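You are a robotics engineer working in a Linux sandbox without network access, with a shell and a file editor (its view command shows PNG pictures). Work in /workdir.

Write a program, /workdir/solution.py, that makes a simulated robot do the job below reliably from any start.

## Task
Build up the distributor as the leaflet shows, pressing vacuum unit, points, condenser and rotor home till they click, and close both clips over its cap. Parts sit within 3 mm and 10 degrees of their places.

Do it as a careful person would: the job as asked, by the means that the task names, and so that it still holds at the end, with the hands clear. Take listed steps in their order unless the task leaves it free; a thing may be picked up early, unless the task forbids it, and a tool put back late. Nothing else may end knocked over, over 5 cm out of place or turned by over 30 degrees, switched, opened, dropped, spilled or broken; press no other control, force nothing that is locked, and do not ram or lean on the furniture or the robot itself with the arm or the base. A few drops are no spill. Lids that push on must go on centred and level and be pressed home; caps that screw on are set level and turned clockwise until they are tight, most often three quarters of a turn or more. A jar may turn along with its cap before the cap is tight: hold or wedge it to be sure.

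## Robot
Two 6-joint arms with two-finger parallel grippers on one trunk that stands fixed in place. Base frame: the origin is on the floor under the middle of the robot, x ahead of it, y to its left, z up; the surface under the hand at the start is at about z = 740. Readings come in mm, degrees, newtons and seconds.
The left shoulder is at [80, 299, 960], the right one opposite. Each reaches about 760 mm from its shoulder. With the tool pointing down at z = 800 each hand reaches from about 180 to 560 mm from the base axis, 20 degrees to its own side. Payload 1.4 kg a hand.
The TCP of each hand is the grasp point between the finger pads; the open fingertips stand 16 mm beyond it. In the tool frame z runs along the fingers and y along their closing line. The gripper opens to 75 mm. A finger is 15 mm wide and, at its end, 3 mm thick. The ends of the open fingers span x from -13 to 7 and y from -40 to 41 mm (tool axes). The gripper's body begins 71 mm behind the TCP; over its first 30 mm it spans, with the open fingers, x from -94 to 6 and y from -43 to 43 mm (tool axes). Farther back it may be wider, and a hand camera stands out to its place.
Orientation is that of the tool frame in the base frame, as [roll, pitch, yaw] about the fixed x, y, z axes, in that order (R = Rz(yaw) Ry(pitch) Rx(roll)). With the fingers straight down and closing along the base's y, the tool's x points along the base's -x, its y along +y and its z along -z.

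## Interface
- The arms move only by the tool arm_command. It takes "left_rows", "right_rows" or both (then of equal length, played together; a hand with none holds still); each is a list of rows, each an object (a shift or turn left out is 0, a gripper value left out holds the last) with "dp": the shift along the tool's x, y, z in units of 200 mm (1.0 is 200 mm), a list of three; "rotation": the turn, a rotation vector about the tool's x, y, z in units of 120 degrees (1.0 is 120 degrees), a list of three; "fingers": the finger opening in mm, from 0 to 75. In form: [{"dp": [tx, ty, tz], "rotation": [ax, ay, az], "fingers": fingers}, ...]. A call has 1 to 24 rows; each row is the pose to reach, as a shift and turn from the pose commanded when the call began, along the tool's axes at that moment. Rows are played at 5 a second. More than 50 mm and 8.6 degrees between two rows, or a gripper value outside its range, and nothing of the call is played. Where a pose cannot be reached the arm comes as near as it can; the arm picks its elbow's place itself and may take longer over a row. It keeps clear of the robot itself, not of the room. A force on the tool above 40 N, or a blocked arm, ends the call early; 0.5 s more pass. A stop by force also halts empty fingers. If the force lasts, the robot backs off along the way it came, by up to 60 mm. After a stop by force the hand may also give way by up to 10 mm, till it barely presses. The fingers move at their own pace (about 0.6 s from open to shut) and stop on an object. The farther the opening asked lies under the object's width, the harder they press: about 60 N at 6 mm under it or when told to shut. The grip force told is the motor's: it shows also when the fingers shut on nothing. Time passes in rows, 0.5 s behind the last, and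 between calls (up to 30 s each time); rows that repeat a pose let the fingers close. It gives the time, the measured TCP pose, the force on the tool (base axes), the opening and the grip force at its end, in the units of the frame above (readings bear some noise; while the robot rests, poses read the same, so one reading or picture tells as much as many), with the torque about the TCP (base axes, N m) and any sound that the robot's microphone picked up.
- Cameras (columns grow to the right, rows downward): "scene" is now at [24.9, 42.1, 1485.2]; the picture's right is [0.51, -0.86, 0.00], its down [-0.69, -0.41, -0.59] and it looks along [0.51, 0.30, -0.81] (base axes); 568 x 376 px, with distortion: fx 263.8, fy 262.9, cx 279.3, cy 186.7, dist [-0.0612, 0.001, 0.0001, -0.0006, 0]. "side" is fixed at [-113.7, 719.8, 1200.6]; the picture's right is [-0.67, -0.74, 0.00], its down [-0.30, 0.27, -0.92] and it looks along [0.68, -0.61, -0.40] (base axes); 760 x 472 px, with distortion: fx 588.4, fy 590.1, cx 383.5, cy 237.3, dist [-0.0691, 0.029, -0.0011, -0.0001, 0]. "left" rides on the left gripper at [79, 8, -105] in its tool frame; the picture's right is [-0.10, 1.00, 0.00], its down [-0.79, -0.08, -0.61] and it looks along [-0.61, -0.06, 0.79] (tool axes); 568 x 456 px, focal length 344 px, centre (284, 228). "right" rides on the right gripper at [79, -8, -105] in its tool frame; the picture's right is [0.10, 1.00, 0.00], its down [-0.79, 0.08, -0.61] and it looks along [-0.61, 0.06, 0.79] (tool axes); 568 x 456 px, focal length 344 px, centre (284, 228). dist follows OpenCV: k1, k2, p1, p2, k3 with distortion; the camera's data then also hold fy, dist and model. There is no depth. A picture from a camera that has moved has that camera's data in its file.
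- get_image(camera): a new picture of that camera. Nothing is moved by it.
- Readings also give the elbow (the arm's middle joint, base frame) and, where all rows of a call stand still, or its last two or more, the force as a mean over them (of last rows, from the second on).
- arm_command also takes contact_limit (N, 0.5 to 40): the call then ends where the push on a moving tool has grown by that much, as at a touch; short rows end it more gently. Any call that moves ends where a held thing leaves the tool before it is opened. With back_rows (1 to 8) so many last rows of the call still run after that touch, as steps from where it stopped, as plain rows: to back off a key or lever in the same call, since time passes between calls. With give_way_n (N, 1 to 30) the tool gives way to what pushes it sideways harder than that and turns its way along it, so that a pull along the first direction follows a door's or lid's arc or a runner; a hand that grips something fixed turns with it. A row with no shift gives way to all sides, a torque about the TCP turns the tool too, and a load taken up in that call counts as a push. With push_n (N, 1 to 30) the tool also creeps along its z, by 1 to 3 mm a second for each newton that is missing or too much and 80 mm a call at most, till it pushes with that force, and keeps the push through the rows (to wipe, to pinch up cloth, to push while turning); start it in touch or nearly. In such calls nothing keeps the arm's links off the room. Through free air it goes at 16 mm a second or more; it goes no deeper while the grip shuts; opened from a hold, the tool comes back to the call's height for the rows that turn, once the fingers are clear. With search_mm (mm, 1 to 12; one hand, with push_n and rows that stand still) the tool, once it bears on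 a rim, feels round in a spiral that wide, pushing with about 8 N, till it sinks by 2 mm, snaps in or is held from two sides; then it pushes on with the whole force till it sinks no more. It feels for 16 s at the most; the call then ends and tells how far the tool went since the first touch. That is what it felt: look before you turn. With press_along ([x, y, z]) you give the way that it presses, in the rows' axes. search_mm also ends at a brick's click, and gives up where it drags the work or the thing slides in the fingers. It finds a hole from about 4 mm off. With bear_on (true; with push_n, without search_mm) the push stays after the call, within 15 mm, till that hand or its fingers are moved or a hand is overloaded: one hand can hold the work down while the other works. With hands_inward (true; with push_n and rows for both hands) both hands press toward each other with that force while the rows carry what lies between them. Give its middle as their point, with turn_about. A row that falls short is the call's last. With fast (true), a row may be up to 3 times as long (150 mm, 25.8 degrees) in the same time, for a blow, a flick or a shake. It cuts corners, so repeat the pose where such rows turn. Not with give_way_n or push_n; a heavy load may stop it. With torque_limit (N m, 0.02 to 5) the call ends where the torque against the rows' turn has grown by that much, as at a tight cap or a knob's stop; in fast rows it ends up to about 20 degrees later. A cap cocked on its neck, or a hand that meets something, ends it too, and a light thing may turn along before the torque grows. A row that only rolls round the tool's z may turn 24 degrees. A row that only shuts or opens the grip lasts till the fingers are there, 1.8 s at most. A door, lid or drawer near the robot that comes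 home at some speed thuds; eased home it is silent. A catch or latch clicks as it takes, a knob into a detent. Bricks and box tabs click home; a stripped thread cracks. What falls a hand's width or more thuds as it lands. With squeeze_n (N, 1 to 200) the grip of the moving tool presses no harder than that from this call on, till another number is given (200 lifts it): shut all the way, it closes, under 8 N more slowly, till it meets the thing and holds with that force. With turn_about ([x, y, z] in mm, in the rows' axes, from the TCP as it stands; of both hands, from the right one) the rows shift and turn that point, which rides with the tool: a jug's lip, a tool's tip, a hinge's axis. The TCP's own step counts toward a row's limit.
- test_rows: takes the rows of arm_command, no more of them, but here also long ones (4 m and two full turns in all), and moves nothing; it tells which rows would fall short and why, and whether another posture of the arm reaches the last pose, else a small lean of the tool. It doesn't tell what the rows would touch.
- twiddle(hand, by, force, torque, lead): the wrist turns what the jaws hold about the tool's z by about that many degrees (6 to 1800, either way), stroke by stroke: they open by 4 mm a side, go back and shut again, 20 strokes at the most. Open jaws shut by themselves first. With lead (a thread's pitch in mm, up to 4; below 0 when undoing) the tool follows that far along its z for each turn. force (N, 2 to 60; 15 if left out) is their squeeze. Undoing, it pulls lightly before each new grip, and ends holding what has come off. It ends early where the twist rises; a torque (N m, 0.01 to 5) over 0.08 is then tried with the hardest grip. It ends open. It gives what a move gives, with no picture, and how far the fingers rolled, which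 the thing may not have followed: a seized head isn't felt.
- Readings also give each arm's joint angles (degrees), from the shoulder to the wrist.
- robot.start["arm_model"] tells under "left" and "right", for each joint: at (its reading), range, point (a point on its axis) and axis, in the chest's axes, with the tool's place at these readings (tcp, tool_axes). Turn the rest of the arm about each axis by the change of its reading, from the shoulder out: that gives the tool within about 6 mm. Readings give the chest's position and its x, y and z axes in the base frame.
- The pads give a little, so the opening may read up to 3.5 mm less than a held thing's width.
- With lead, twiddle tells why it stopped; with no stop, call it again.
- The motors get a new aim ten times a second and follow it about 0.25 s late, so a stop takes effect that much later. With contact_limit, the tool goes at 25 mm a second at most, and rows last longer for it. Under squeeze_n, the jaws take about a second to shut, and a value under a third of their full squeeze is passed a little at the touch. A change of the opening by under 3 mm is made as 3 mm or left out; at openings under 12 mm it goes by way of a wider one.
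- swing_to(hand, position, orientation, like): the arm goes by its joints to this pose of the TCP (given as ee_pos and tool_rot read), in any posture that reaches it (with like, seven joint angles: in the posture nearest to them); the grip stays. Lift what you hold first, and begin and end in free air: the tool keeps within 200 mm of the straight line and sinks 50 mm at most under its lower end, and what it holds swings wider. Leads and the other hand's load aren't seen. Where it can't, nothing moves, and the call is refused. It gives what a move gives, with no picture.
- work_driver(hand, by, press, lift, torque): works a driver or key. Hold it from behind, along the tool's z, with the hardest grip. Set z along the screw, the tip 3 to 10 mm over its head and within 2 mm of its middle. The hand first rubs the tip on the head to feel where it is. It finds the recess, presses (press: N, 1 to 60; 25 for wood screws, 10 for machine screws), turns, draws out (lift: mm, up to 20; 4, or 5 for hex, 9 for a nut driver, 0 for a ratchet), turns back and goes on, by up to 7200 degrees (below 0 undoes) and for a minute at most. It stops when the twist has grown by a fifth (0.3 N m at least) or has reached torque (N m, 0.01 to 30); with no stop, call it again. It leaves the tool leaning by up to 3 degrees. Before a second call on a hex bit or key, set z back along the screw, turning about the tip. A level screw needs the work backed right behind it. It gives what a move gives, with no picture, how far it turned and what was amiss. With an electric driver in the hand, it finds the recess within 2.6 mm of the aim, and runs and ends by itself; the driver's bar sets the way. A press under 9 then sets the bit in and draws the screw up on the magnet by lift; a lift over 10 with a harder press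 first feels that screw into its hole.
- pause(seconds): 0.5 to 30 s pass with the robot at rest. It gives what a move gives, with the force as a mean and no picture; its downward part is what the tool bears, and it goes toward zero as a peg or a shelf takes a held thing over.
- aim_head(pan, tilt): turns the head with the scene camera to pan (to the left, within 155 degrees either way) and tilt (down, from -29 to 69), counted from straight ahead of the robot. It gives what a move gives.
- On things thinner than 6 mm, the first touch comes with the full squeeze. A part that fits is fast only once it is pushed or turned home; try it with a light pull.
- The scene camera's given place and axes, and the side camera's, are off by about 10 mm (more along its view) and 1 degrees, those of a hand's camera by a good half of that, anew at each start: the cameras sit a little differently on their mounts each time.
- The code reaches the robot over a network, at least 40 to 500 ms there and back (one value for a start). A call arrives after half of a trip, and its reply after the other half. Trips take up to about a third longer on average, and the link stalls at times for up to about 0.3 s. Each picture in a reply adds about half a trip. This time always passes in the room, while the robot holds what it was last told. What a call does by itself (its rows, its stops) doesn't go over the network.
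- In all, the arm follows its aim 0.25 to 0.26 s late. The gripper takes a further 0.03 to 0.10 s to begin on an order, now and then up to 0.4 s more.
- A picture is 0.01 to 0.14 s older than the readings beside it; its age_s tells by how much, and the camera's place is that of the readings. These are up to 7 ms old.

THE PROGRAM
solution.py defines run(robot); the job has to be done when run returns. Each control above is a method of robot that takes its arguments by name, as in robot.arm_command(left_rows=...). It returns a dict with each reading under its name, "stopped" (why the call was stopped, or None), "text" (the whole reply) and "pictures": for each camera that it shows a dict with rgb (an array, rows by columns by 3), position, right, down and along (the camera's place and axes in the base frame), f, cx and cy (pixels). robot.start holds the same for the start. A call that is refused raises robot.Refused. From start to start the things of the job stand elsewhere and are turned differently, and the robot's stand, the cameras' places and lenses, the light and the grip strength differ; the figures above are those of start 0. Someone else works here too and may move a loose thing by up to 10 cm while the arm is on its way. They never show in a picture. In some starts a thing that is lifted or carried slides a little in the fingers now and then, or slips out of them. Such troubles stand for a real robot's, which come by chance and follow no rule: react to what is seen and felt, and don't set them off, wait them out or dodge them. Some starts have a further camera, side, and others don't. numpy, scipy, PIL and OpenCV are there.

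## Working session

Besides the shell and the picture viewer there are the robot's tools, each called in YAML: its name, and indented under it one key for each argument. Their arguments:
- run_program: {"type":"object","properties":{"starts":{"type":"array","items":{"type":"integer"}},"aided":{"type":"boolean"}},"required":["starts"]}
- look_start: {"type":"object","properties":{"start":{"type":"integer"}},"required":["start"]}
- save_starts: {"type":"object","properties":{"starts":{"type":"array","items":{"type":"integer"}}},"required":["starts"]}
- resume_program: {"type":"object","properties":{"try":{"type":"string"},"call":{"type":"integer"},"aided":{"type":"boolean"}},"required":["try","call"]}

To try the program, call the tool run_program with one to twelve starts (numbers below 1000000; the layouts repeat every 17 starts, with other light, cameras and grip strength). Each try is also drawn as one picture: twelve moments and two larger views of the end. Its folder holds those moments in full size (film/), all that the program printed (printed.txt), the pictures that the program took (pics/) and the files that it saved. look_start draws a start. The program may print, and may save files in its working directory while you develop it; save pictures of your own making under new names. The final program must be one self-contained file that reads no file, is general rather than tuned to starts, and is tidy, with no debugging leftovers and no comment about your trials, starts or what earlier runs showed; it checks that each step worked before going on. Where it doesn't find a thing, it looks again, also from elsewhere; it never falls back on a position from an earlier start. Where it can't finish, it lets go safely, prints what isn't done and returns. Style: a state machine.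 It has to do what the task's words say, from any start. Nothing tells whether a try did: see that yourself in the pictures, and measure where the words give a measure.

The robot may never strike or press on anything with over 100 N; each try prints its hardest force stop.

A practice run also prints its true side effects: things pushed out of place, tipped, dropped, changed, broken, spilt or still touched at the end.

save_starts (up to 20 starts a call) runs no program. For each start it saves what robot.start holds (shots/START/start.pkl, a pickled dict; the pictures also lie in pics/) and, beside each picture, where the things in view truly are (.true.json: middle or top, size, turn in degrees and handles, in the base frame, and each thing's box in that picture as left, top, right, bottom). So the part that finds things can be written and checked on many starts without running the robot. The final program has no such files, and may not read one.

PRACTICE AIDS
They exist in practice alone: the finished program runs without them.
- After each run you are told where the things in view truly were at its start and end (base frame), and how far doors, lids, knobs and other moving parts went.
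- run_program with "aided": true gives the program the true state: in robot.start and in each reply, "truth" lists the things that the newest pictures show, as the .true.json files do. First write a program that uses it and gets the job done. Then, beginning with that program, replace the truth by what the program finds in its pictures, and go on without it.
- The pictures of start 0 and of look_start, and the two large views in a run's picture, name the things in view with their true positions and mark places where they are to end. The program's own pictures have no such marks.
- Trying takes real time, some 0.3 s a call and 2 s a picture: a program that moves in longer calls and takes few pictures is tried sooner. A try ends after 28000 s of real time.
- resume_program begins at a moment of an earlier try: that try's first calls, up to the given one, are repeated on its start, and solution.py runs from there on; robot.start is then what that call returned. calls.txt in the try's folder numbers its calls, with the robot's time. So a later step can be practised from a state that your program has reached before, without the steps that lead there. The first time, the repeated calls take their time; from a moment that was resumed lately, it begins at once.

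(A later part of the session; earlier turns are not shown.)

```bash
cd /workdir && cat src/f_plan.py
```

```text
# ----------------------------------------------------------------------------------------------
# Planning: room for the hand, routes, viewpoints, grasps and the seats of the parts
# ----------------------------------------------------------------------------------------------

# The hand in the tool's axes: the corners of its fingers, and rounded boxes for its body, motor and camera.
HAND_CORNERS = np.array([[x, side * thick, z] for z, far, thick in zip(FINGER_Z, FINGER_REACH, FINGER_THICK)
                         for x in (far, FINGER_NEAR) for side in (-1, 1)])
CAMERA_MIDDLE, CAMERA_RADIUS = np.array([84, 0, -112]), 25
HAND_LOW = np.array([[[-94, -50, -105]], [[-44, 0, -170]], [[0, -8, -112]]])
HAND_HIGH = np.array([[[12, 50, -66]], [[-44, 0, -105]], [[84, 8, -112]]])
HAND_ROUNDING = np.array([[0], [38], [CAMERA_RADIUS]])
CAMERA_CORNERS = np.array([[x, y, z] for x, z in ((92, -103), (105, -116)) for y in (-25, 25)])
STAND_FRONT, STAND_TOP, SHOULDER_RADIUS, WRIST_RADII = 161, 856, 55, np.array([54, 42, 38])
FINGERTIP, SHOVE_OPENING, HOVER = np.array([2.5, 0, 16]), 6, 55


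def box_gap(points, low, high):
    beyond = np.maximum(np.maximum(low - points, points - high), 0)
    return np.sqrt(np.einsum("...i,...i", beyond, beyond))


def hand_gaps(points, opening):
    """The distances from the hand to points in the tool's axes."""
    x, y, z = points.T
    beside = np.abs(y) - opening / 2
    finger = np.array([np.maximum(0.74 * (np.interp(z, FINGER_Z, FINGER_REACH) - x), x - FINGER_NEAR),
                       np.maximum(-beside, beside - np.interp(z, FINGER_Z, FINGER_THICK)), np.maximum(z - 16, -71 - z)])
    finger = np.linalg.norm(np.maximum(finger, 0), axis=0) + np.minimum(finger.max(axis=0), 0)
    return np.minimum(finger, (box_gap(points, HAND_LOW, HAND_HIGH) - HAND_ROUNDING).min(axis=0))


def hand_corners(opening):
    return HAND_CORNERS + np.sign(HAND_CORNERS * [0, 1, 0]) * opening / 2


def bench_gap(tool, opening):
    """The height of the hand's lowest point over the bench."""
    lowest = min((hand_corners(opening) @ tool[2, :3]).min(), CAMERA_MIDDLE @ tool[2, :3] - CAMERA_RADIUS)
    return lowest + tool[2, 3] - TABLE


def stand_gap(arm, joints, opening):
    """The room that hand and wrist have to the robot's stand and shoulders, and to where it has refused to go on."""
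    frames = link_frames(arm.side, joints)
    x, y, z = carry(frames[6], np.vstack([hand_corners(opening), CAMERA_CORNERS])).T
    shoulders = np.hypot(x - arm.foot[0], np.abs(y) - abs(arm.foot[1])) - SHOULDER_RADIUS
    wrist = np.vstack([frames[3:5, :3, 3], carry(frames[6], (-44, 0, -135))])
    wrist = box_gap(wrist, -math.inf, (STAND_FRONT, math.inf, STAND_TOP)) - WRIST_RADII
    return min(np.maximum(x - STAND_FRONT, z - STAND_TOP).min(), shoulders.min(), wrist.min(),
               *(2 * np.abs(joints - barred).max() for barred in arm.barred))


def things_gap(things, tool, opening, enough=30):
    """The least distance from the hand to some things; more than enough is not told apart."""
    gap, back = enough, inv(tool)
    for thing, apart in zip(things, hand_gaps(carry(back, np.reshape([t.middle for t in things], (-1, 3))), opening)):
        if apart < thing.kind.mesh.radius + gap:
            gap = min(gap, hand_gaps(carry(back @ thing.frame, thing.kind.cloud), opening).min())
    return gap


def points_gap(things, points, enough):
    gap = enough
    for thing in things:
        local = carry(inv(thing.frame), points)
        local = local[box_gap(local, thing.kind.mesh.low, thing.kind.mesh.high) < gap]
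        if len(local):
            gap = min(gap, thing.kind.tree.query(local, distance_upper_bound=gap)[0].min())
    return gap


def arm_gap(things, arm, joints, opening, floor=0):
    """The room that the arm and its load have at these joint angles."""
    frames = arm.true_frames(joints)
    tool, forearm = frames[6], np.linspace(frames[2, :3, 3], frames[3, :3, 3], 6)
    gap = min(bench_gap(tool, opening) - floor, things_gap(things, tool, opening), stand_gap(arm, joints, opening) - 4,
              points_gap(things, np.vstack([forearm, frames[4, :3, 3]]), 80) - 50)
    if arm.load:
        mesh = arm.load.kind.mesh
        points = carry(tool @ arm.load.frame, mesh.cloud(mesh.radius / 5))
        gap = min(gap, points[:, 2].min() - TABLE - floor, points_gap(things, points, 30))
    return gap


def raised(arm, tool, height):
    """Joint angles that hold the tool so much higher, drawn in as far as the arm's reach demands."""
    inward = unit((arm.foot - tool[:3, 3]) * [1, 1, 0])
    for drawn in np.arange(0, 2.01, 0.125) * height:
        joints = arm.joints_for(shift(*(height * UP + drawn * inward)) @ tool)
        if joint_room(joints) > 1:
            return joints
    return None


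def withdrawn(tool, height):
    """The tool drawn back along its fingers by up to 24 mm, and from there upward."""
    return shift(0, 0, max(height - 24, 0)) @ tool @ shift(0, 0, -min(height, 24))


def descent(tool):
    return [withdrawn(tool, height) for height in (0, 11, 24, 38, HOVER)]


def route(things, arm, goal, floor=0, care=1.0):
    """Joint angles that lead clear of everything to the goal: aside if need be, up, across and down."""
    start, opening = arm.joints, arm.opening
    ends = [(joints, arm.tool_at(joints), arm_gap(things, arm, joints, opening, floor)) for joints in (start, goal)]

    def clear(a, b):
        way = step_between(arm.tool_at(a), arm.tool_at(b))
        for joints in np.linspace(a, b, math.ceil(max(norm(way[:3]) / 15, np.abs(b - a).max() / 5)) + 1)[1:]:
            place = arm.tool_at(joints)[:3, 3]
            needed = min(24, *(min(gap - 2, 5) + 0.15 * max(norm((place - tool[:3, 3]) * [1, 1, 0.3]) - 12, 0)
                               for _, tool, gap in ends))
            if arm_gap(things, arm, joints, opening, floor) < min(needed, care * needed):
                return False
        return True

    cruise = 160 if norm((ends[0][1] - ends[1][1])[:2, 3]) > 60 else 0
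    levels = TABLE + np.concatenate([np.arange(cruise, 361, 40), np.arange(cruise - 40, -1, -40)])
    for sidestep in [np.zeros(3)] + [45 * rz(course)[:, 0] for course in range(0, 360, 45)]:
        aside = arm.joints_for(shift(*sidestep) @ ends[0][1]) if sidestep.any() else start
        for level in levels if aside is start or joint_room(aside) > 1 and clear(start, aside) else []:
            corners = [joints if tool[2, 3] > level else raised(arm, arm.tool_at(joints), level - tool[2, 3])
                       for joints, (_, tool, _) in zip((aside, goal), ends)]
            if all(corner is not None for corner in corners):
                path = [aside, *corners, goal]
                if clear(*corners) and clear(*path[:2]) and clear(*path[2:]):
                    return path[aside is start:]
    return None


def viewpoints(things, arm, point, distance, floor=0):
    """Joint angles from which the arm's camera shows a point clear of the fingers, the best first."""
    found, outward = [], heading(point - arm.foot)
    for turn, tilt in itertools.product(range(-100, 101, 25), (-15, 0, 15, 30, 42)):
        rot = rz(outward + turn) @ ry(-tilt) @ DOWN
        eye = point - distance * rot @ [-sin(19), 0, cos(19)]
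        place = eye - rot @ arm.mount[:3, 3]
        joints = arm.joints_for(pose(rot, place)) if norm((place - arm.foot)[:2]) > 175 else None
        if joint_room(joints) > 4 and arm_gap(things, arm, joints, arm.opening, floor) > 20:
            hidden = points_gap([t for t in things if norm(t.middle - point) > t.kind.mesh.radius],
                                np.linspace(point, eye, 25)[2:], 15) < 15
            found.append((abs(turn) / 100 + abs(tilt - 5) / 30 + 3 * hidden, joints))
    return sorted(found, key=lambda entry: entry[0])


class Grasp:
    """A way to hold a part: the tool's pose in the part's axes. A firm one will do for seating it."""

    def __init__(self, tool, middle, width, play, cost=0.0, firm=True):
        self.tool, self.middle, self.width, self.play, self.cost, self.firm = tool, middle, width, play, cost, firm
        self.opening, self.square = width + 2 * play, tool

    def skewed(self, kind, frame):
        """Rougher grasps of the part at a frame, turned about the vertical and leaning sideways."""
        up, most = frame[2, :3], 0 if kind in ROUND_GRIPS else min(20, 520 / self.width)
        level = unit(np.cross(up, self.tool[:3, 1]))
        for turn, lean in itertools.product({0, -most, most}, range(-28, 29, 7)):
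            tool = pose(rotmat(up * turn) @ rotmat(level * lean), self.middle) @ shift(*-self.middle) @ self.tool
            tool = shift(*(up * max(0, 1 - bench_gap(frame @ tool, self.opening)))) @ tool
            x, y, z = carry(inv(tool), kind.cloud).T
            bitten = y[(z < 13.5) & (np.abs(x - FINGERTIP[0]) < 6) & (np.abs(y) < self.opening / 2)]
            if (turn or lean) and len(bitten) and np.ptp(bitten) > self.width * cos(lean) - 1.5:
                grasp = Grasp(tool, self.middle, self.width, self.play, self.cost + abs(turn) / 15 + abs(lean) / 8, False)
                grasp.square = self.tool
                yield grasp


def grasps(kind, middle, width, turns, tilts, depths, play=6, cost=0.0, firm=True, axes=LEVEL):
    """Grasps that come down on a point, closing along y turned about z and tilted about that line."""
    found = []
    for turn, tilt, depth in itertools.product(turns, tilts, depths):
        tool = pose(axes @ rz(turn) @ ry(tilt) @ DOWN, middle) @ shift(-2, 0, -depth)
        points = carry(inv(tool), kind.cloud)
        beside = points[np.abs(points[:, 1]) > width / 2 + 0.8]
        if hand_gaps(points, width + 2 * play).min() > 0.9 and (kind is not ROTOR or all(hand_gaps(beside, width) > 4)):
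            found.append(Grasp(tool, np.array(middle, float), width, play, cost + 0.15 * (depth - depths[0]), firm))
    return found


ROUND, HALVES, QUARTERS = range(0, 360, 15), (0, 180), (90, 270)
ALL_TILTS, SOME_TILTS = range(-180, 180, 9), (0, -10, 10, -20, 20, -30, 30, -40, 40, -48, 48)
ROUND_GRIPS = (PLATE, SHAFT, ROTOR, CAP)
TURN_IN_GRIP = (*ROUND_GRIPS, WEIGHT)
GRASPS = {
    VACUUM: grasps(VACUUM, (-36.8, 0, 0), 45.6, HALVES, range(-72, 73, 6), (4,), play=8),
    PLATE: grasps(PLATE, (0, 0, 13), 23.2, ROUND[::3], SOME_TILTS, (9, 11, 13), play=4)
    + grasps(PLATE, (0, 0, 13), 23.2, [*ROUND[1::3], *ROUND[2::3]], SOME_TILTS, (11, 13), play=4, cost=1, firm=False),
    POINTS: grasps(POINTS, (0, 0, 12), 28, QUARTERS, ALL_TILTS, (12.5, 14))
    + grasps(POINTS, (-8.5, 0, 9.5), 13.6, HALVES, ALL_TILTS, (11, 13), cost=1, firm=False)
    + grasps(POINTS, (-8.5, 0, 8.4), 17, HALVES, ALL_TILTS, (11, 13, 14.5), cost=1, firm=False, axes=rx(90)),
    CONDENSER: grasps(CONDENSER, (0, 0, 11), 24, QUARTERS, ALL_TILTS, (12.5, 13.5))
    + grasps(CONDENSER, (0, 0, 8.8), 16.4, HALVES, ALL_TILTS, (11, 13), cost=1, firm=False),
    SHAFT: grasps(SHAFT, (0, 0, 88), 11.6, ROUND, range(-60, 61, 10), (7, 10), play=4)
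    + grasps(SHAFT, (0, 0, 45), 11.8, ROUND, (85, 100, 115, 130, -85, -100, -115, -130), (10,), cost=1, firm=False)
    + grasps(SHAFT, (0, 0, 88), 11.6, ROUND, (70, -70, 80, -80), (10,), play=4, cost=1, firm=False),
    WEIGHT: sum((grasps(WEIGHT, (22 * cos(a), 22 * sin(a), 5.5), 15.3, (a + 90, a + 270), SOME_TILTS, (12, 13.5), 5,
                        ((a - 42) / 24) ** 2, 15 < a < 75) for a in (10, 25, 40, 55, 70, 82)), [])
    + sum((grasps(WEIGHT, (12.2, 11.8, z), 46, (40, 220), ALL_TILTS, (12, 13.5), 5, 1.5 + abs(z - 4.3) / 4, False)
           for z in (0.3, 4.3, 8.3)), []),
    ROTOR: grasps(ROTOR, (0, 0, 9.5), 24, (0, -10, 10, -20, 20, 180, 170, 190, 160, 200), SOME_TILTS, (9, 12))
    + sum((grasps(ROTOR, rz(a) @ (9.2, 0, z), 41.7, (a + 90, a + 270), ALL_TILTS, (10, 13), 6, 1.5 + abs(a) / 10, False)
           for a, z in ((0, 12), (-11, 12), (11, 12), (0, 9))), []),
    CAP: grasps(CAP, (0, 0, 89), 17.2, ROUND, SOME_TILTS, (3, 8), play=5),
}


class Seat:
    """Where a part belongs on its base and from which way it comes.

    Three distances from there tell where it meets the mouth, where it is surely inside, and
    where it is let go. A part that is turned in stands in its bore already."""

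    def __init__(self, kind, base, frames, mouth, inside, let_go=0.0, way=-UP, clicks=False, turned_in=False,
                 tolerance=(2.2, 7.5)):
        self.kind, self.base, self.frames, self.way, self.tolerance = kind, base, frames, np.array(way, float), tolerance
        self.mouth, self.inside, self.let_go, self.clicks, self.turned_in = mouth, inside, let_go, clicks, turned_in

    def holds(self, part, place):
        """Whether a part is within the tolerance of its place."""
        errors = norm(part.middle - carry(place, self.kind.mesh.middle)), norm(step_between(place, part.frame)[3:])
        return all(np.less(errors, self.tolerance))


def turns_at(place, turns):
    return [pose(rz(turn), place) for turn in turns]


SEATS = [
    Seat(VACUUM, HOUSING, [shift(-30.8, 0, 54)], 12.7, 8.5, way=(1, 0, 0), clicks=True),
    Seat(PLATE, HOUSING, [shift(0, 0, 74)], 10, 4),
    Seat(POINTS, PLATE, [shift(0, 25.5, 4)], 4.4, 2.9, clicks=True),
    Seat(CONDENSER, PLATE, turns_at((0, -25.5, 4), HALVES), 4.4, 2.9, clicks=True),
    Seat(SHAFT, HOUSING, turns_at((0, 0, 39.3), ROUND), 52.7, 43, tolerance=(12, 12)),
    Seat(SHAFT, HOUSING, turns_at((0, 0, 33.6), HALVES), 5.7, 2.8, turned_in=True),
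    Seat(WEIGHT, SHAFT, turns_at((0, 0, 72), (90,)), 11.3, 8, let_go=5),
    Seat(WEIGHT, SHAFT, turns_at((0, 0, 72), (270,)), 11.3, 8, let_go=5),
    Seat(ROTOR, SHAFT, turns_at((0, 0, 84.3), (270,)), 9.7, 5, clicks=True),
    Seat(CAP, HOUSING, turns_at((0, 0, 78), HALVES), 6, 4),
]


class Move:
    """A part's way from where it lies: the arm, the grasp, and its seat or a stop on the bench.

    A part that is shoved is not held: the grasp is where the fingertips start behind it."""

    def __init__(self, cost, part, arm, grasp, goal, final=False, shoved=False):
        self.cost, self.part, self.arm, self.grasp, self.goal = cost, part, arm, grasp, goal
        self.final, self.shoved = final, shoved


def cheapest(costs, count):
    return dict(sorted(costs.items(), key=lambda item: item[1])[:count])


class Planner:
    """Finds a grasp that serves both where a part lies and at its seat, or else a stop between."""

    def __init__(self, arms, others, part, seat, base, shunned, least_room):
        self.arms, self.others, self.part, self.seat, self.base = arms, others, part, seat, base
        self.shunned, self.least_room = shunned, least_room
        self.lying = [thing for thing in others if thing.kind in GRASPS and not thing.aloft]
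        self.way = base[:3, :3] @ seat.way
        self.choices = list(itertools.product(arms, GRASPS[part.kind]))

    @staticmethod
    def awkwardness(arm, tool, opening, rise):
        """The cost of a tool pose for an arm that must get there from a rise away."""
        joints = arm.joints_for(tool)
        if joint_room(joints) < 2.5 or joint_room(arm.joints_for(shift(*rise) @ tool)) < 1.5:
            return math.inf
        if tool[0, 3] < 400 and stand_gap(arm, joints, opening) < 12:
            return math.inf
        return ((angle_between(tool[:3, 2], -UP) / 35) ** 2 + max(0, 1 - joint_room(joints) / 15) * 2
                + max(0, 60 - joints[2]) / 25 + max(0, 34 - joints[2]) / 3)

    def reachable(self, frame, choices, low=0.8):
        """The cost of those pairs of an arm and a grasp that get at the part over an empty bench."""
        costs = {}
        for arm, grasp in choices:
            tool = frame @ grasp.tool
            if tool[2, 2] < -0.6 and abs(tool[2, 1]) < 0.5 and bench_gap(tool, grasp.opening) > low:
                lean = abs(tool[2, 1])
                cost = self.awkwardness(arm, tool, grasp.opening, 20 * UP) + grasp.cost + 5 * lean
                if cost < math.inf and (lean < 0.2 or not grasp.firm):
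                    costs[arm, grasp] = cost
        return costs

    def room(self, tools, opening, things=None):
        """The hand's least distance from things at some poses."""
        gap = 10
        for tool in tools:
            if gap > -1:
                gap = things_gap(self.others if things is None else things, tool, opening, gap)
        return gap

    def screened(self, arm, frame, grasp):
        """How much other things keep the camera from seeing a part that the hand comes down on, from 0 to 1."""
        eye = (frame @ grasp.tool @ arm.mount)[:3, 3] + 30 * UP
        return 1 - points_gap(self.others, np.linspace(carry(frame, grasp.middle), eye, 14)[2:], 12) / 12

    def distrust(self, arm, grasp):
        """The cost of being like the grasps that have led to setbacks."""
        return 2 * sum(arm is other and norm(step_between(tool, grasp.tool)[3:]) < 22 for other, tool in self.shunned)

    def level_choices(self, up):
        """The pairs of an arm and a grasp that come from above and close level, given the part's upward way."""
        return [(arm, grasp) for arm, grasp in self.choices
                if abs(up @ grasp.tool[:3, 1]) < 0.2 and up @ grasp.tool[:3, 2] < -0.6]

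    def picks(self, frame=None, rough=True):
        """The cost of each way to pick the part up, with rough ways only where there is no good one."""
        def roomy(choices):
            costs = {}
            for (arm, grasp), cost in cheapest(self.reachable(frame, choices), None).items():
                tools = descent(frame @ grasp.tool) if len(costs) < 200 else None
                room = self.room(tools, grasp.opening) if tools else 0
                if room > self.least_room and self.room(tools[1:], grasp.opening, [part]) > 3:
                    costs[arm, grasp] = (cost + (10 - room) ** 2 / 12 + 4 * self.screened(arm, frame, grasp)
                                         + self.distrust(arm, grasp))
            return costs

        frame = self.part.frame if frame is None else frame
        part, level = Thing(self.part.kind, frame), self.level_choices(frame[2, :3])
        costs = roomy(level)
        if rough and min(costs.values(), default=math.inf) > 5:
            costs.update(roomy((arm, skewed) for arm, grasp in level for skewed in grasp.skewed(part.kind, frame)))
        return costs

    def blindness(self, arm, tool, goal):
        """The cost of a poor view of the seat from the camera."""
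        camera = shift(*(-self.way * self.seat.mouth)) @ tool @ arm.mount
        mouth = goal[:3, 3] - self.way * self.seat.mouth
        _, down, along = carry(inv(camera), mouth)
        steep = angle_between(mouth - camera[:3, 3], -UP)
        return max(0, -down / along - 0.35) * 40 + max(0, steep - 60) / 10 + max(0, 18 - steep) / 4

    def seatings(self, choices, enough=12, least_room=0.3):
        """The cheapest moves by which these pairs of an arm and a grasp seat the part."""
        options, rise = [], -self.way * (self.seat.mouth + 12)
        goals = [self.base @ frame for frame in self.seat.frames]
        if self.seat.turned_in:
            goals = [min(goals, key=lambda goal: norm(step_between(goal, self.part.frame)))]
        for ((arm, grasp), before), goal in itertools.product(choices.items(), goals):
            tool = shift(*(-self.way * self.seat.let_go)) @ goal @ grasp.tool
            if grasp.firm and tool[2, 2] < -0.6 and bench_gap(tool, grasp.opening) > 4:
                cost = before + self.awkwardness(arm, tool, grasp.opening, rise)
                if cost < math.inf:
                    cost += self.blindness(arm, tool, goal)
                    options.append((Move(cost, self.part, arm, grasp, goal, final=True), tool))
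        moves = {}
        for move, tool in sorted(options, key=lambda option: option[0].cost):
            if len(moves) < enough and (move.arm, move.grasp) not in moves:
                tools = [shift(*(share * rise)) @ tool for share in (0, 0.2, 0.45, 0.7, 1, 1.5, 2)]
                room = self.room(tools[:5], move.grasp.width + 2)
                if room > least_room and self.room(tools, move.grasp.opening, self.lying) > 6 + least_room:
                    move.cost += max(0, 4 - room) / 2
                    moves[move.arm, move.grasp] = move
        return moves

    def ways_down(self, now):
        """The turns in which a part that lay so may be let go on the bench, each with the one it comes to rest in."""
        kind = self.part.kind
        if kind.axis is not None:
            now = LEVEL if kind is VACUUM else ry(65) @ rz(heading((-now[2, 0], now[2, 1])))
        yield now, now
        for rest in (rest[:3, :3] for rest in kind.rests if kind.axis is None):
            if abs(rest[2] @ now[2]) < 0.5 and rest[2, 2] > now[2, 2] - 0.5:
                short = 5 if kind is WEIGHT and rest[2, 2] < 0.5 else 24
                yield rest @ rotmat(unit(np.cross(now[2], rest[2])) * short), rest

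    def prospects(self, rest):
        """What remains to be done after each way to pick the part from this turn: seat it, or tip it farther up."""
        choices = self.level_choices(rest[2])
        costs = {choice: move.cost for choice, move in self.seatings(dict.fromkeys(choices, 0), 60).items()}
        for held, then in self.ways_down(rest):
            frame = shift(0, 0, TABLE) @ self.part.kind.resting(held)
            for arm, grasp in choices if then[2, 2] > rest[2, 2] + 0.5 else []:
                tool = frame @ grasp.tool
                if tool[2, 2] < -0.7 and abs(tool[2, 1]) < 0.2 and bench_gap(tool, grasp.opening) > -1:
                    costs.setdefault((arm, grasp), 16 - 8 * then[2, 2])
        return costs

    def relay(self, picks, spots):
        """The move to the stop on the bench from which the seat is best reached, or None."""
        picks, best, kind = cheapest(picks, 50), None, self.part.kind
        for held, rest in self.ways_down(kind.lying_near(self.part.frame)[:3, :3]):
            prospects = self.prospects(rest)
            for spot, turn in itertools.product(spots, range(0, 360, 30)):
                goal = pose(rz(turn), spot) @ kind.resting(held)
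                puts = {choice: cost + picks[choice] for choice, cost in self.reachable(goal, picks, -1).items()}
                if puts and norm(step_between(self.part.frame, goal)) > 25:
                    onward = self.reachable(pose(rz(turn), spot) @ kind.resting(rest), prospects)
                    onward = sorted(cost + prospects[choice] for choice, cost in onward.items())
                    onward = np.mean(onward[:4]) if len(onward) > 1 else 30 + abs(spot[1]) / 100
                    for (arm, grasp), cost in cheapest(puts, 3).items():
                        if ((best is None or cost + onward < best.cost)
                                and self.room(descent(goal @ grasp.tool), grasp.opening) > 9):
                            best = Move(cost + onward, self.part, arm, grasp, goal)
        return best

    def strokes(self, course, length):
        """The moves that shove the part so far along the bench with the fingertips, the cheapest first."""
        part, moves = self.part, []
        points = carry(part.frame, part.kind.cloud)
        centre, way = points.mean(axis=0) * [1, 1, 0], rz(course)[:, 0]
        along, across, _ = ((points - centre) @ rz(course)).T
        tip = centre + way * (along[np.abs(across) < 9].min() - 14) + (TABLE + 5) * UP
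        for swing, lean, roll in itertools.product(range(0, 360, 30), (8, 20, 32, 44), range(0, 360, 30)):
            tool = pose(rz(swing) @ rx(lean) @ rz(roll) @ DOWN, tip) @ shift(*-FINGERTIP)
            tool = shift(0, 0, 2 - bench_gap(tool, SHOVE_OPENING)) @ tool
            for arm in self.arms if carry(tool, FINGERTIP)[2] < TABLE + 6 else []:
                cost = sum(self.awkwardness(arm, shift(*(step * way)) @ tool, SHOVE_OPENING, 10 * UP)
                           for step in (0, length + 8)) / 2
                grasp = Grasp(inv(part.frame) @ tool, part.kind.mesh.middle, SHOVE_OPENING, 0)
                moves.append(Move(cost + self.distrust(arm, grasp), part, arm, grasp,
                                  shift(*((length + 8) * way)) @ part.frame, shoved=True))
        return sorted((move for move in moves if move.cost < math.inf), key=lambda move: move.cost)

    def shove(self):
        """The move that shoves a part which the fingers cannot get round to a better place, or None."""
        part, places = self.part, []
        points = carry(part.frame, part.kind.cloud)
        for course, length in itertools.product(range(0, 360, 30), (30, 60)):
            way = rz(course)[:, 0] * length
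            gaps = [points_gap(self.others, points + share * way, 50) for share in (0, 0.3, 0.6, 1)]
            if min(gaps[1:]) > min(gaps[0], 8):
                picks = self.picks(shift(*way) @ part.frame, rough=False)
                far = min(norm(part.middle + way - arm.foot) for arm in self.arms)
                places.append((np.mean(sorted([*picks.values(), 12, 12, 12, 12])[:4]) - gaps[-1] / 10
                               + max(0, far - 480) / 15 + length / 40, course, length))
        for _, course, length in sorted(places):
            for move in self.strokes(course, length):
                start, end = part.frame @ move.grasp.tool, move.goal @ move.grasp.tool
                if (self.room(descent(start), SHOVE_OPENING, [part]) > 2
                        and self.room([*descent(start), blend(start, end, 0.5), *descent(end)], SHOVE_OPENING) > 4):
                    return move
        return None

    def seat_is_open(self):
        """Whether the part and the hand have room at the seat."""
        goal, reach = self.base @ self.seat.frames[0], np.linspace(0, self.seat.mouth + 30, 4)
        passage = np.vstack([carry(goal, self.part.kind.cloud) - out * self.way for out in reach])
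        return points_gap(self.lying, passage, 6) > 5 and self.seatings(dict.fromkeys(self.choices, 0), 1)

    def plan(self, spots):
        """The best move for the part, or None."""
        if not self.seat_is_open():
            return None
        picks = self.picks()
        move = min(self.seatings(picks).values(), key=lambda move: move.cost, default=None)
        if (move is None or move.cost > 7) and not self.seat.turned_in:
            relay = self.relay(picks, spots)
            if relay and (move is None or relay.cost + 4 < move.cost):
                return relay
        return move
```

```bash
cd /workdir && cat src/c_fit.py
```

```text
# ----------------------------------------------------------------------------------------------
# Fitting meshes to pictures
# ----------------------------------------------------------------------------------------------


# Colours against the bench's wood, as logarithms: red over green, blue over green, brightness.
# Each row has a material, its share of that material, the mean and the spread.
SHADES = [
    (BENCH, 0.66, -0.00, 0.02, -0.04, 0.028, 0.039, 0.121),
    (BENCH, 0.34, 0.04, -0.03, -0.34, 0.028, 0.039, 0.229),
    (ALLOY, 0.78, -0.12, 0.20, 0.01, 0.028, 0.039, 0.269),
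    (ALLOY, 0.22, -0.01, 0.04, -0.33, 0.028, 0.046, 0.156),
    (BLUE, 0.58, -0.25, 0.42, -0.51, 0.032, 0.039, 0.285),
    (BLUE, 0.42, -0.25, 0.40, -0.70, 0.163, 0.182, 0.460),
    (STEEL, 0.52, -0.11, 0.21, -0.02, 0.028, 0.039, 0.317),
    (STEEL, 0.29, 0.04, -0.04, -0.45, 0.028, 0.039, 0.194),
    (STEEL, 0.19, -0.03, 0.09, -0.32, 0.028, 0.048, 0.304),
    (STEEL, 0.15, 0.00, 0.08, -1.30, 0.060, 0.080, 0.400),
    (DARK, 0.58, -0.16, 0.26, -0.64, 0.030, 0.039, 0.316),
    (DARK, 0.42, -0.01, 0.06, -1.11, 0.054, 0.088, 0.398),
    (BRASS, 0.43, 0.13, -0.37, -0.55, 0.042, 0.058, 0.160),
    (BRASS, 0.35, 0.04, -0.21, -0.30, 0.043, 0.069, 0.167),
    (BRASS, 0.23, -0.05, -0.05, 0.12, 0.028, 0.077, 0.176),
    (RED, 1.00, 0.54, 0.04, -0.50, 0.190, 0.066, 0.313),
    (ORANGE, 0.60, 0.23, -0.14, -0.23, 0.113, 0.124, 0.198),
    (ORANGE, 0.40, 0.49, -0.32, -0.84, 0.047, 0.068, 0.153),
    (MAROON, 0.69, 0.26, -0.00, -1.07, 0.055, 0.078, 0.208),
    (MAROON, 0.31, 0.09, 0.13, -0.66, 0.083, 0.063, 0.311),
    (BLACK, 0.53, -0.14, 0.25, -1.37, 0.050, 0.053, 0.549),
    (BLACK, 0.47, 0.02, 0.03, -0.86, 0.044, 0.080, 0.481),
    (BEECH, 0.67, 0.08, -0.15, -0.41, 0.040, 0.082, 0.199),
    (BEECH, 0.33, 0.07, -0.16, -0.09, 0.043, 0.085, 0.183),
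    (PAPER, 1.00, -0.15, 0.30, 0.24, 0.030, 0.039, 0.121),
]
SHADE_LOW, SHADE_STEP, SHADE_COUNT = np.array([-0.8, -0.9, -2.8]), np.array([0.03, 0.035, 0.1]), (64, 64, 36)


def evidence_table():
    """For each colour and material: from -1 where the colour speaks against it to 1 where for it."""
    colours = SHADE_LOW + SHADE_STEP * np.indices(SHADE_COUNT).reshape(3, -1).T
    density = np.full((len(colours), PAPER + 1), 0.01)
    for material, share, *numbers in SHADES:
        mean, spread = np.reshape(numbers, (2, 3))
        density[:, material] += share / spread.prod() / (1 + np.sum(((colours - mean) / spread) ** 2, axis=1) / 8) ** 5.5
    odds = density / np.maximum(density[:, :1], density.max(axis=1, keepdims=True) / 12)
    odds[:, BENCH] = density[:, BENCH] / density[:, 1:].max(axis=1)
    return np.clip(np.log(odds) / 2, -1, 1).astype(np.float32)


EVIDENCE = evidence_table()


class Picture:
    """A hand camera's picture with its gradients and colours."""

    def __init__(self, data):
        rgb = np.asarray(data["rgb"], np.uint8)
        self.focal, self.centre = float(data["f"]), np.array([data["cx"], data["cy"]], float) - 0.5
        self.size = np.array(rgb.shape[1::-1])
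        axes = np.array([data["right"], data["down"], data["along"]]).T
        self.frame = pose(Rotation.from_matrix(axes).as_matrix(), data["position"])
        self.rgb = cv2.GaussianBlur(rgb.astype(np.float32), (0, 0), 0.6)
        self.dx = cv2.Scharr(self.rgb, cv2.CV_32F, 1, 0, scale=1 / 32)
        self.dy = cv2.Scharr(self.rgb, cv2.CV_32F, 0, 1, scale=1 / 32)
        self.shades = np.clip(np.rint((self.colours() - SHADE_LOW) / SHADE_STEP), 0, np.array(SHADE_COUNT) - 1)
        self.shades = np.ravel_multi_index(self.shades.astype(int).transpose(2, 0, 1), SHADE_COUNT).astype(np.int32)

    def colours(self):
        some = self.rgb[::4, ::4].reshape(-1, 3) + 1
        red, blue = some[:, 0] / some[:, 1], some[:, 2] / some[:, 1]
        wood = some[(red > 1.05) & (red < 1.45) & (blue > 0.5) & (blue < 0.88) & (some[:, 1] > 60)]
        usual = np.array([180, 150, 105])
        logs = np.log(self.rgb * (usual / np.median(np.vstack([wood, usual]), axis=0)) + 8) - np.log(usual + 8)
        return logs @ np.array([[1, 0, 1 / 3], [-1, -1, 1 / 3], [0, 1, 1 / 3]])

    def evidence(self, pixels, materials):
        """How much the colours at the pixels speak for the materials."""
        x, y = np.moveaxis(np.clip(np.rint(pixels), 0, self.size - 1).astype(int), -1, 0)
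        return EVIDENCE[self.shades[y, x], materials]

    def project(self, points):
        """Pixels of points in the camera's axes."""
        return points[..., :2] / np.maximum(points[..., 2:], 1.0) * self.focal + self.centre

    def rays(self, pixels):
        flat = (np.asarray(pixels, float) - self.centre) / self.focal
        return np.concatenate([flat, np.ones_like(flat[..., :1])], axis=-1)

    def holds(self, pixels, border=3):
        return np.all((pixels >= border) & (pixels <= self.size - 1 - border), axis=-1)

    def edge_strength(self, pixels, normals):
        """How clearly an edge runs through the pixels (n x m x 2) across the normals (n x 2)."""
        dx, dy = sample(self.dx, pixels), sample(self.dy, pixels)
        nx, ny = normals[:, 0, None, None], normals[:, 1, None, None]
        across = np.sqrt(np.mean((dx * nx + dy * ny) ** 2, axis=2))
        along = np.sqrt(np.mean((dx * ny - dy * nx) ** 2, axis=2))
        level = sample(self.rgb, pixels).mean(axis=2)
        return np.maximum(across - along, 0) / (0.035 * level + 2.5)


def sample(image, pixels):
    pixels = np.asarray(pixels, np.float32)
    return cv2.remap(image, pixels[..., 0], pixels[..., 1], cv2.INTER_LINEAR, borderMode=cv2.BORDER_REPLICATE)


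class Scenery:
    """The triangles that face a camera, ready to be hit by its rays."""

    def __init__(self, picture, bodies):
        corners, normals, owner, material = [], [], [], []
        for index, (mesh, frame) in enumerate(bodies):
            triangles = carry(frame, mesh.points)[mesh.faces]
            turned = mesh.normals @ frame[:3, :3].T
            keep = (np.sum(turned * triangles[:, 0], axis=1) < -1e-3) & (triangles[:, :, 2].min(axis=1) > 5)
            corners.append(triangles[keep])
            normals.append(turned[keep])
            material.append(mesh.material[keep])
            owner.append(np.full(keep.sum(), index))
        corners, normals = np.vstack(corners), np.vstack(normals)
        self.picture = picture
        self.normals = np.vstack([normals, np.zeros(3)])
        self.owner, self.material = np.concatenate(owner + [[-1]]), np.concatenate(material + [[-1]])
        pixels = picture.project(corners)
        self.low, self.high = pixels.min(axis=1), pixels.max(axis=1)
        self.walls = np.cross(np.roll(corners, -1, axis=1), corners)
        self.nearness = normals / np.sum(normals * corners[:, 0], axis=1, keepdims=True)

    def hit(self, pixels):
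        """The nearest triangle at each pixel (-1 for none), its depth, and whether the first body is there."""
        face, depth, first = np.full(len(pixels), -1), np.full(len(pixels), 1e5), np.zeros(len(pixels), bool)
        rays = self.picture.rays(pixels)
        tiles = np.floor(pixels / 48).astype(int) @ [1, 1000]
        for tile in np.unique(tiles):
            these = np.nonzero(tiles == tile)[0]
            near = np.nonzero(np.all((self.high >= pixels[these].min(axis=0))
                                     & (self.low <= pixels[these].max(axis=0)), axis=1))[0]
            if len(near):
                ray = rays[these]
                inside = (ray @ self.walls[near, 0].T >= 0) & (ray @ self.walls[near, 1].T >= 0)
                nearness = (ray @ self.nearness[near].T) * (inside & (ray @ self.walls[near, 2].T >= 0))
                best = nearness.max(axis=1)
                face[these] = np.where(best > 0, near[nearness.argmax(axis=1)], -1)
                depth[these] = 1 / np.maximum(best, 1e-5)
                first[these] = np.any(nearness[:, self.owner[near] == 0] > 0, axis=1)
        return face, depth, first


class Outline:
    """Points on the edges of a mesh that a picture ought to show."""

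    def __init__(self, picture, mesh, frame, others=(), spacing=3.0):
        points = carry(frame, mesh.points)
        facing = np.sum(mesh.normals @ frame[:3, :3].T * points[mesh.faces[:, 0]], axis=1) < 0
        fronts = facing[mesh.edge_faces].sum(axis=1)
        edges = mesh.edges[(fronts == 1) | (mesh.sharp & (fronts == 2))]
        edges = edges[points[edges, 2].min(axis=1) > 20]
        span = picture.project(points[edges[:, 1]]) - picture.project(points[edges[:, 0]])
        length = np.linalg.norm(span, axis=1) + 1e-9
        count = np.clip(np.ceil(length / spacing), 1, 200).astype(int)
        which = np.repeat(np.arange(len(edges)), count)
        share = ((np.arange(len(which)) - (np.cumsum(count) - count)[which] + 0.5) / count[which])[:, None]
        local = mesh.points[edges[which, 0]] * (1 - share) + mesh.points[edges[which, 1]] * share
        seen = carry(frame, local)
        pixels = picture.project(seen)
        normals = (span[:, ::-1] * [1, -1] / length[:, None])[which]
        scenery = Scenery(picture, [(mesh, frame), *others])
        face, depth, _ = scenery.hit(np.vstack([pixels, pixels + 0.4 * normals, pixels - 0.4 * normals]))
        (_, one, two), (middle, first, second) = face.reshape(3, -1), depth.reshape(3, -1)
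        differ = ((scenery.material[one] != scenery.material[two]) | (np.abs(first - second) > 4)
                  | (np.sum(scenery.normals[one] * scenery.normals[two], axis=1) < cos(25)))
        own = (scenery.owner[one] == 0) | (scenery.owner[two] == 0)
        keep = differ & own & (middle > seen[:, 2] - 0.3) & picture.holds(pixels)
        self.local, self.pixels, self.normals = local[keep], pixels[keep], normals[keep]
        self.length = (length / count)[which][keep]
        self.sides = np.stack([scenery.material[one], scenery.material[two]], 1)[keep]


def pixel_slopes(picture, frame, local, normals):
    """How far edge points move across their edges for each of the six numbers of a step."""
    seen = carry(frame, local)
    across = np.column_stack([normals, -np.sum(normals * seen[:, :2], axis=1) / seen[:, 2]])
    across = (across * picture.focal / seen[:, 2:]) @ frame[:3, :3]
    return np.hstack([across, np.cross(local, across) * DEG])


def edge_peaks(picture, outline, reach):
    """The places and clearness of the edges that lie across each outline point."""
    offsets = np.arange(-reach - 0.5, reach + 0.75, 0.5)
    strength = picture.edge_strength(outline.pixels[:, None] + offsets[None, :, None] * outline.normals[:, None],
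                                     outline.normals)
    strength = cv2.GaussianBlur(strength, (3, 1), 0)
    before, here, after = strength[:, :-2], strength[:, 1:-1], strength[:, 2:]
    peak = (here > before) & (here >= after)
    places = offsets[1:-1] + 0.25 * (after - before) / np.maximum(2 * here - before - after, 1e-6) * peak
    return places, peak * here ** 2 / (here ** 2 + 0.6)


def match_edges(places, clearness, moved, width):
    """Each point's distance to its likeliest edge and the trust in that edge."""
    odds = clearness * np.exp(-0.5 * ((places - moved[:, None]) / width) ** 2)
    total = odds.sum(axis=1) + 1e-9
    return (odds * places).sum(axis=1) / total - moved, total / (total + 0.35)


class Painting:
    """The materials that a picture ought to show on a mesh, and the bench close round it."""

    def __init__(self, picture, mesh, frame, others=(), count=500):
        corners = picture.project(carry(frame, mesh.points))
        low, high = corners.min(axis=0), corners.max(axis=0)
        pace = max(math.sqrt(np.prod(high - low) / count), 1.0)
        grid = np.stack(np.meshgrid(*[np.arange(a - 2 * pace, b + 2 * pace, pace)
                                      for a, b in zip(low, high)]), axis=-1)
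        pixels = grid.reshape(-1, 2)
        scenery = Scenery(picture, [(mesh, frame), *others])
        face, _, whole = scenery.hit(pixels)
        own, inside = scenery.owner[face] == 0, picture.holds(pixels, 0)
        near = cv2.dilate(own.reshape(grid.shape[:2]).astype(np.uint8), np.ones((5, 5), np.uint8)).ravel() > 0
        keep = inside & (own | (near & (face < 0)))
        self.pixels, self.own = pixels[keep], own[keep]
        self.materials = np.where(own, scenery.material[face], BENCH)[keep]
        self.shown = self.own.sum() / max(whole.sum(), 1)

    def agreement(self, picture, offsets=np.zeros((1, 2))):
        """How well the picture's colours agree, at most 1, with the painting moved by each offset."""
        weights = np.where(self.own, 0.65 / max(self.own.sum(), 1), 0.35 / max((~self.own).sum(), 1))
        return picture.evidence(self.pixels + offsets[:, None], self.materials) @ weights / max(weights.sum(), 0.1)


class Fit:
    """A mesh laid on a picture, starting from a guess in the camera's axes and its covariance."""

    def __init__(self, picture, mesh, guess, doubt, others=()):
        self.picture, self.mesh, self.guess, self.doubt, self.others = picture, mesh, guess, doubt, others
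        self.frame, self.grip, self.support, self.colour, self.shown = guess, np.zeros((6, 6)), 0.0, -1.0, 0.0

    @property
    def score(self):
        return self.support + 0.5 * self.colour

    @property
    def plausible(self):
        return self.support > 0.3 and self.score > 0.44 and self.shown > 0.08

    @property
    def convincing(self):
        return self.support > 0.36 and self.score > 0.68 and self.shown > 0.7

    def beats(self, other):
        """Whether this fit is clearly better than another and clearly elsewhere."""
        apart = np.linalg.norm(carry(self.frame - other.frame, self.mesh.points), axis=1).max()
        return (self.score > other.score + 0.04 and self.shown > 0.6 * other.shown
                and (apart > 1.5 or not other.plausible))

    def slide(self):
        """Moves the mesh across the picture to where the colours agree best."""
        slopes = pixel_slopes(self.picture, self.frame, np.tile(self.mesh.middle, (2, 1)), np.eye(2))
        spread = slopes @ self.doubt @ slopes.T + 0.1 * np.eye(2)
        reach = np.minimum(3 * np.sqrt(np.diag(spread)), 70)
        painting = Painting(self.picture, self.mesh, self.frame, self.others)
        best = np.zeros(2)
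        for span in (reach, reach / 6):
            offsets = best + np.stack(np.meshgrid(*np.linspace(-span, span, 15).T), axis=-1).reshape(-1, 2)
            agreement = painting.agreement(self.picture, offsets)
            index = np.argmax(agreement - 0.004 * np.sum(offsets @ np.linalg.inv(spread) * offsets, axis=1))
            best, self.colour, self.shown = offsets[index], float(agreement[index]), painting.shown
        self.frame = self.frame @ step_pose(self.doubt @ slopes.T @ np.linalg.solve(spread, best))
        return self

    def turned(self, angle):
        """A new fit that starts from this one, turned about the mesh's z, and settles from coarse to fine."""
        turn = pose(rz(angle))
        back = adjoint(inv(turn))
        fit = Fit(self.picture, self.mesh, self.guess @ turn, back @ self.doubt @ back.T, self.others)
        fit.frame = self.frame @ turn
        size = self.mesh.radius * self.picture.focal / max(self.frame[2, 3], 50)
        return fit.settle(np.geomspace(np.clip(size / 10, 2, 10), 0.8, 8))

    def best_turn(self, turns):
        return max([self] + [self.turned(turn) for turn in turns if self.support > 0.2], key=lambda fit: fit.score)

    def held_back(self):
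        """The further step that the edges would have asked for without the guess."""
        pull = np.linalg.solve(self.doubt, step_between(self.guess, self.frame))
        return np.linalg.solve(self.grip + 1e-3 * np.eye(6), pull)

    def outline(self):
        return Outline(self.picture, self.mesh, self.frame, self.others)

    def settle(self, widths=(2.5, 1.6, 1.1, 0.8)):
        """Draws the mesh's edges onto those of the picture. The grip tells how firmly they hold it."""
        prior = np.linalg.inv(self.doubt)
        for width in widths:
            outline = self.outline()
            if len(outline.pixels) < 8:
                self.support = 0.0
                return self
            places, clearness = edge_peaks(self.picture, outline, max(3, 2.5 * width))
            slopes = pixel_slopes(self.picture, self.frame, outline.local, outline.normals)
            step, so_far = np.zeros(6), step_between(self.guess, self.frame)
            for _ in range(6):
                miss, trust = match_edges(places, clearness, slopes @ step, width)
                weighted = slopes.T * (trust * outline.length / (10 * width ** 2))
                self.grip = weighted @ slopes
                step += np.linalg.solve(self.grip + prior, weighted @ miss - prior @ (step + so_far))
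            self.frame = self.frame @ step_pose(step)
            self.support = float(trust @ outline.length / outline.length.sum())
        painting = Painting(self.picture, self.mesh, self.frame, self.others)
        self.colour, self.shown = float(painting.agreement(self.picture)[0]), painting.shown
        return self


class FingerFit(Fit):
    """The fingers laid on the picture of their own camera, by their dark silhouette."""

    def outline(self):
        outline = Outline(self.picture, self.mesh, self.frame, spacing=4)
        keep = (outline.sides.min(axis=1) < 0) & (outline.local[:, 2] > -46)
        vars(outline).update({name: values[keep] for name, values in vars(outline).items()})
        return outline

    def slide(self):
        outline = self.outline()
        outward = (np.where(outline.sides[:, :1] < 0, 2.5, -2.5) * outline.normals)[:, None]
        shifts = np.array(list(itertools.product(np.arange(-15, 15.1, 1.5), repeat=3)))
        pixels = self.picture.project(carry(self.frame, outline.local[:, None] + shifts))
        light = np.log(self.picture.rgb.mean(axis=2) + 8)
        contrast = np.clip(sample(light, pixels + outward) - sample(light, pixels - outward), -0.3, 0.5)
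        self.frame = self.frame @ shift(*shifts[contrast.mean(axis=0).argmax()])
        return self
```

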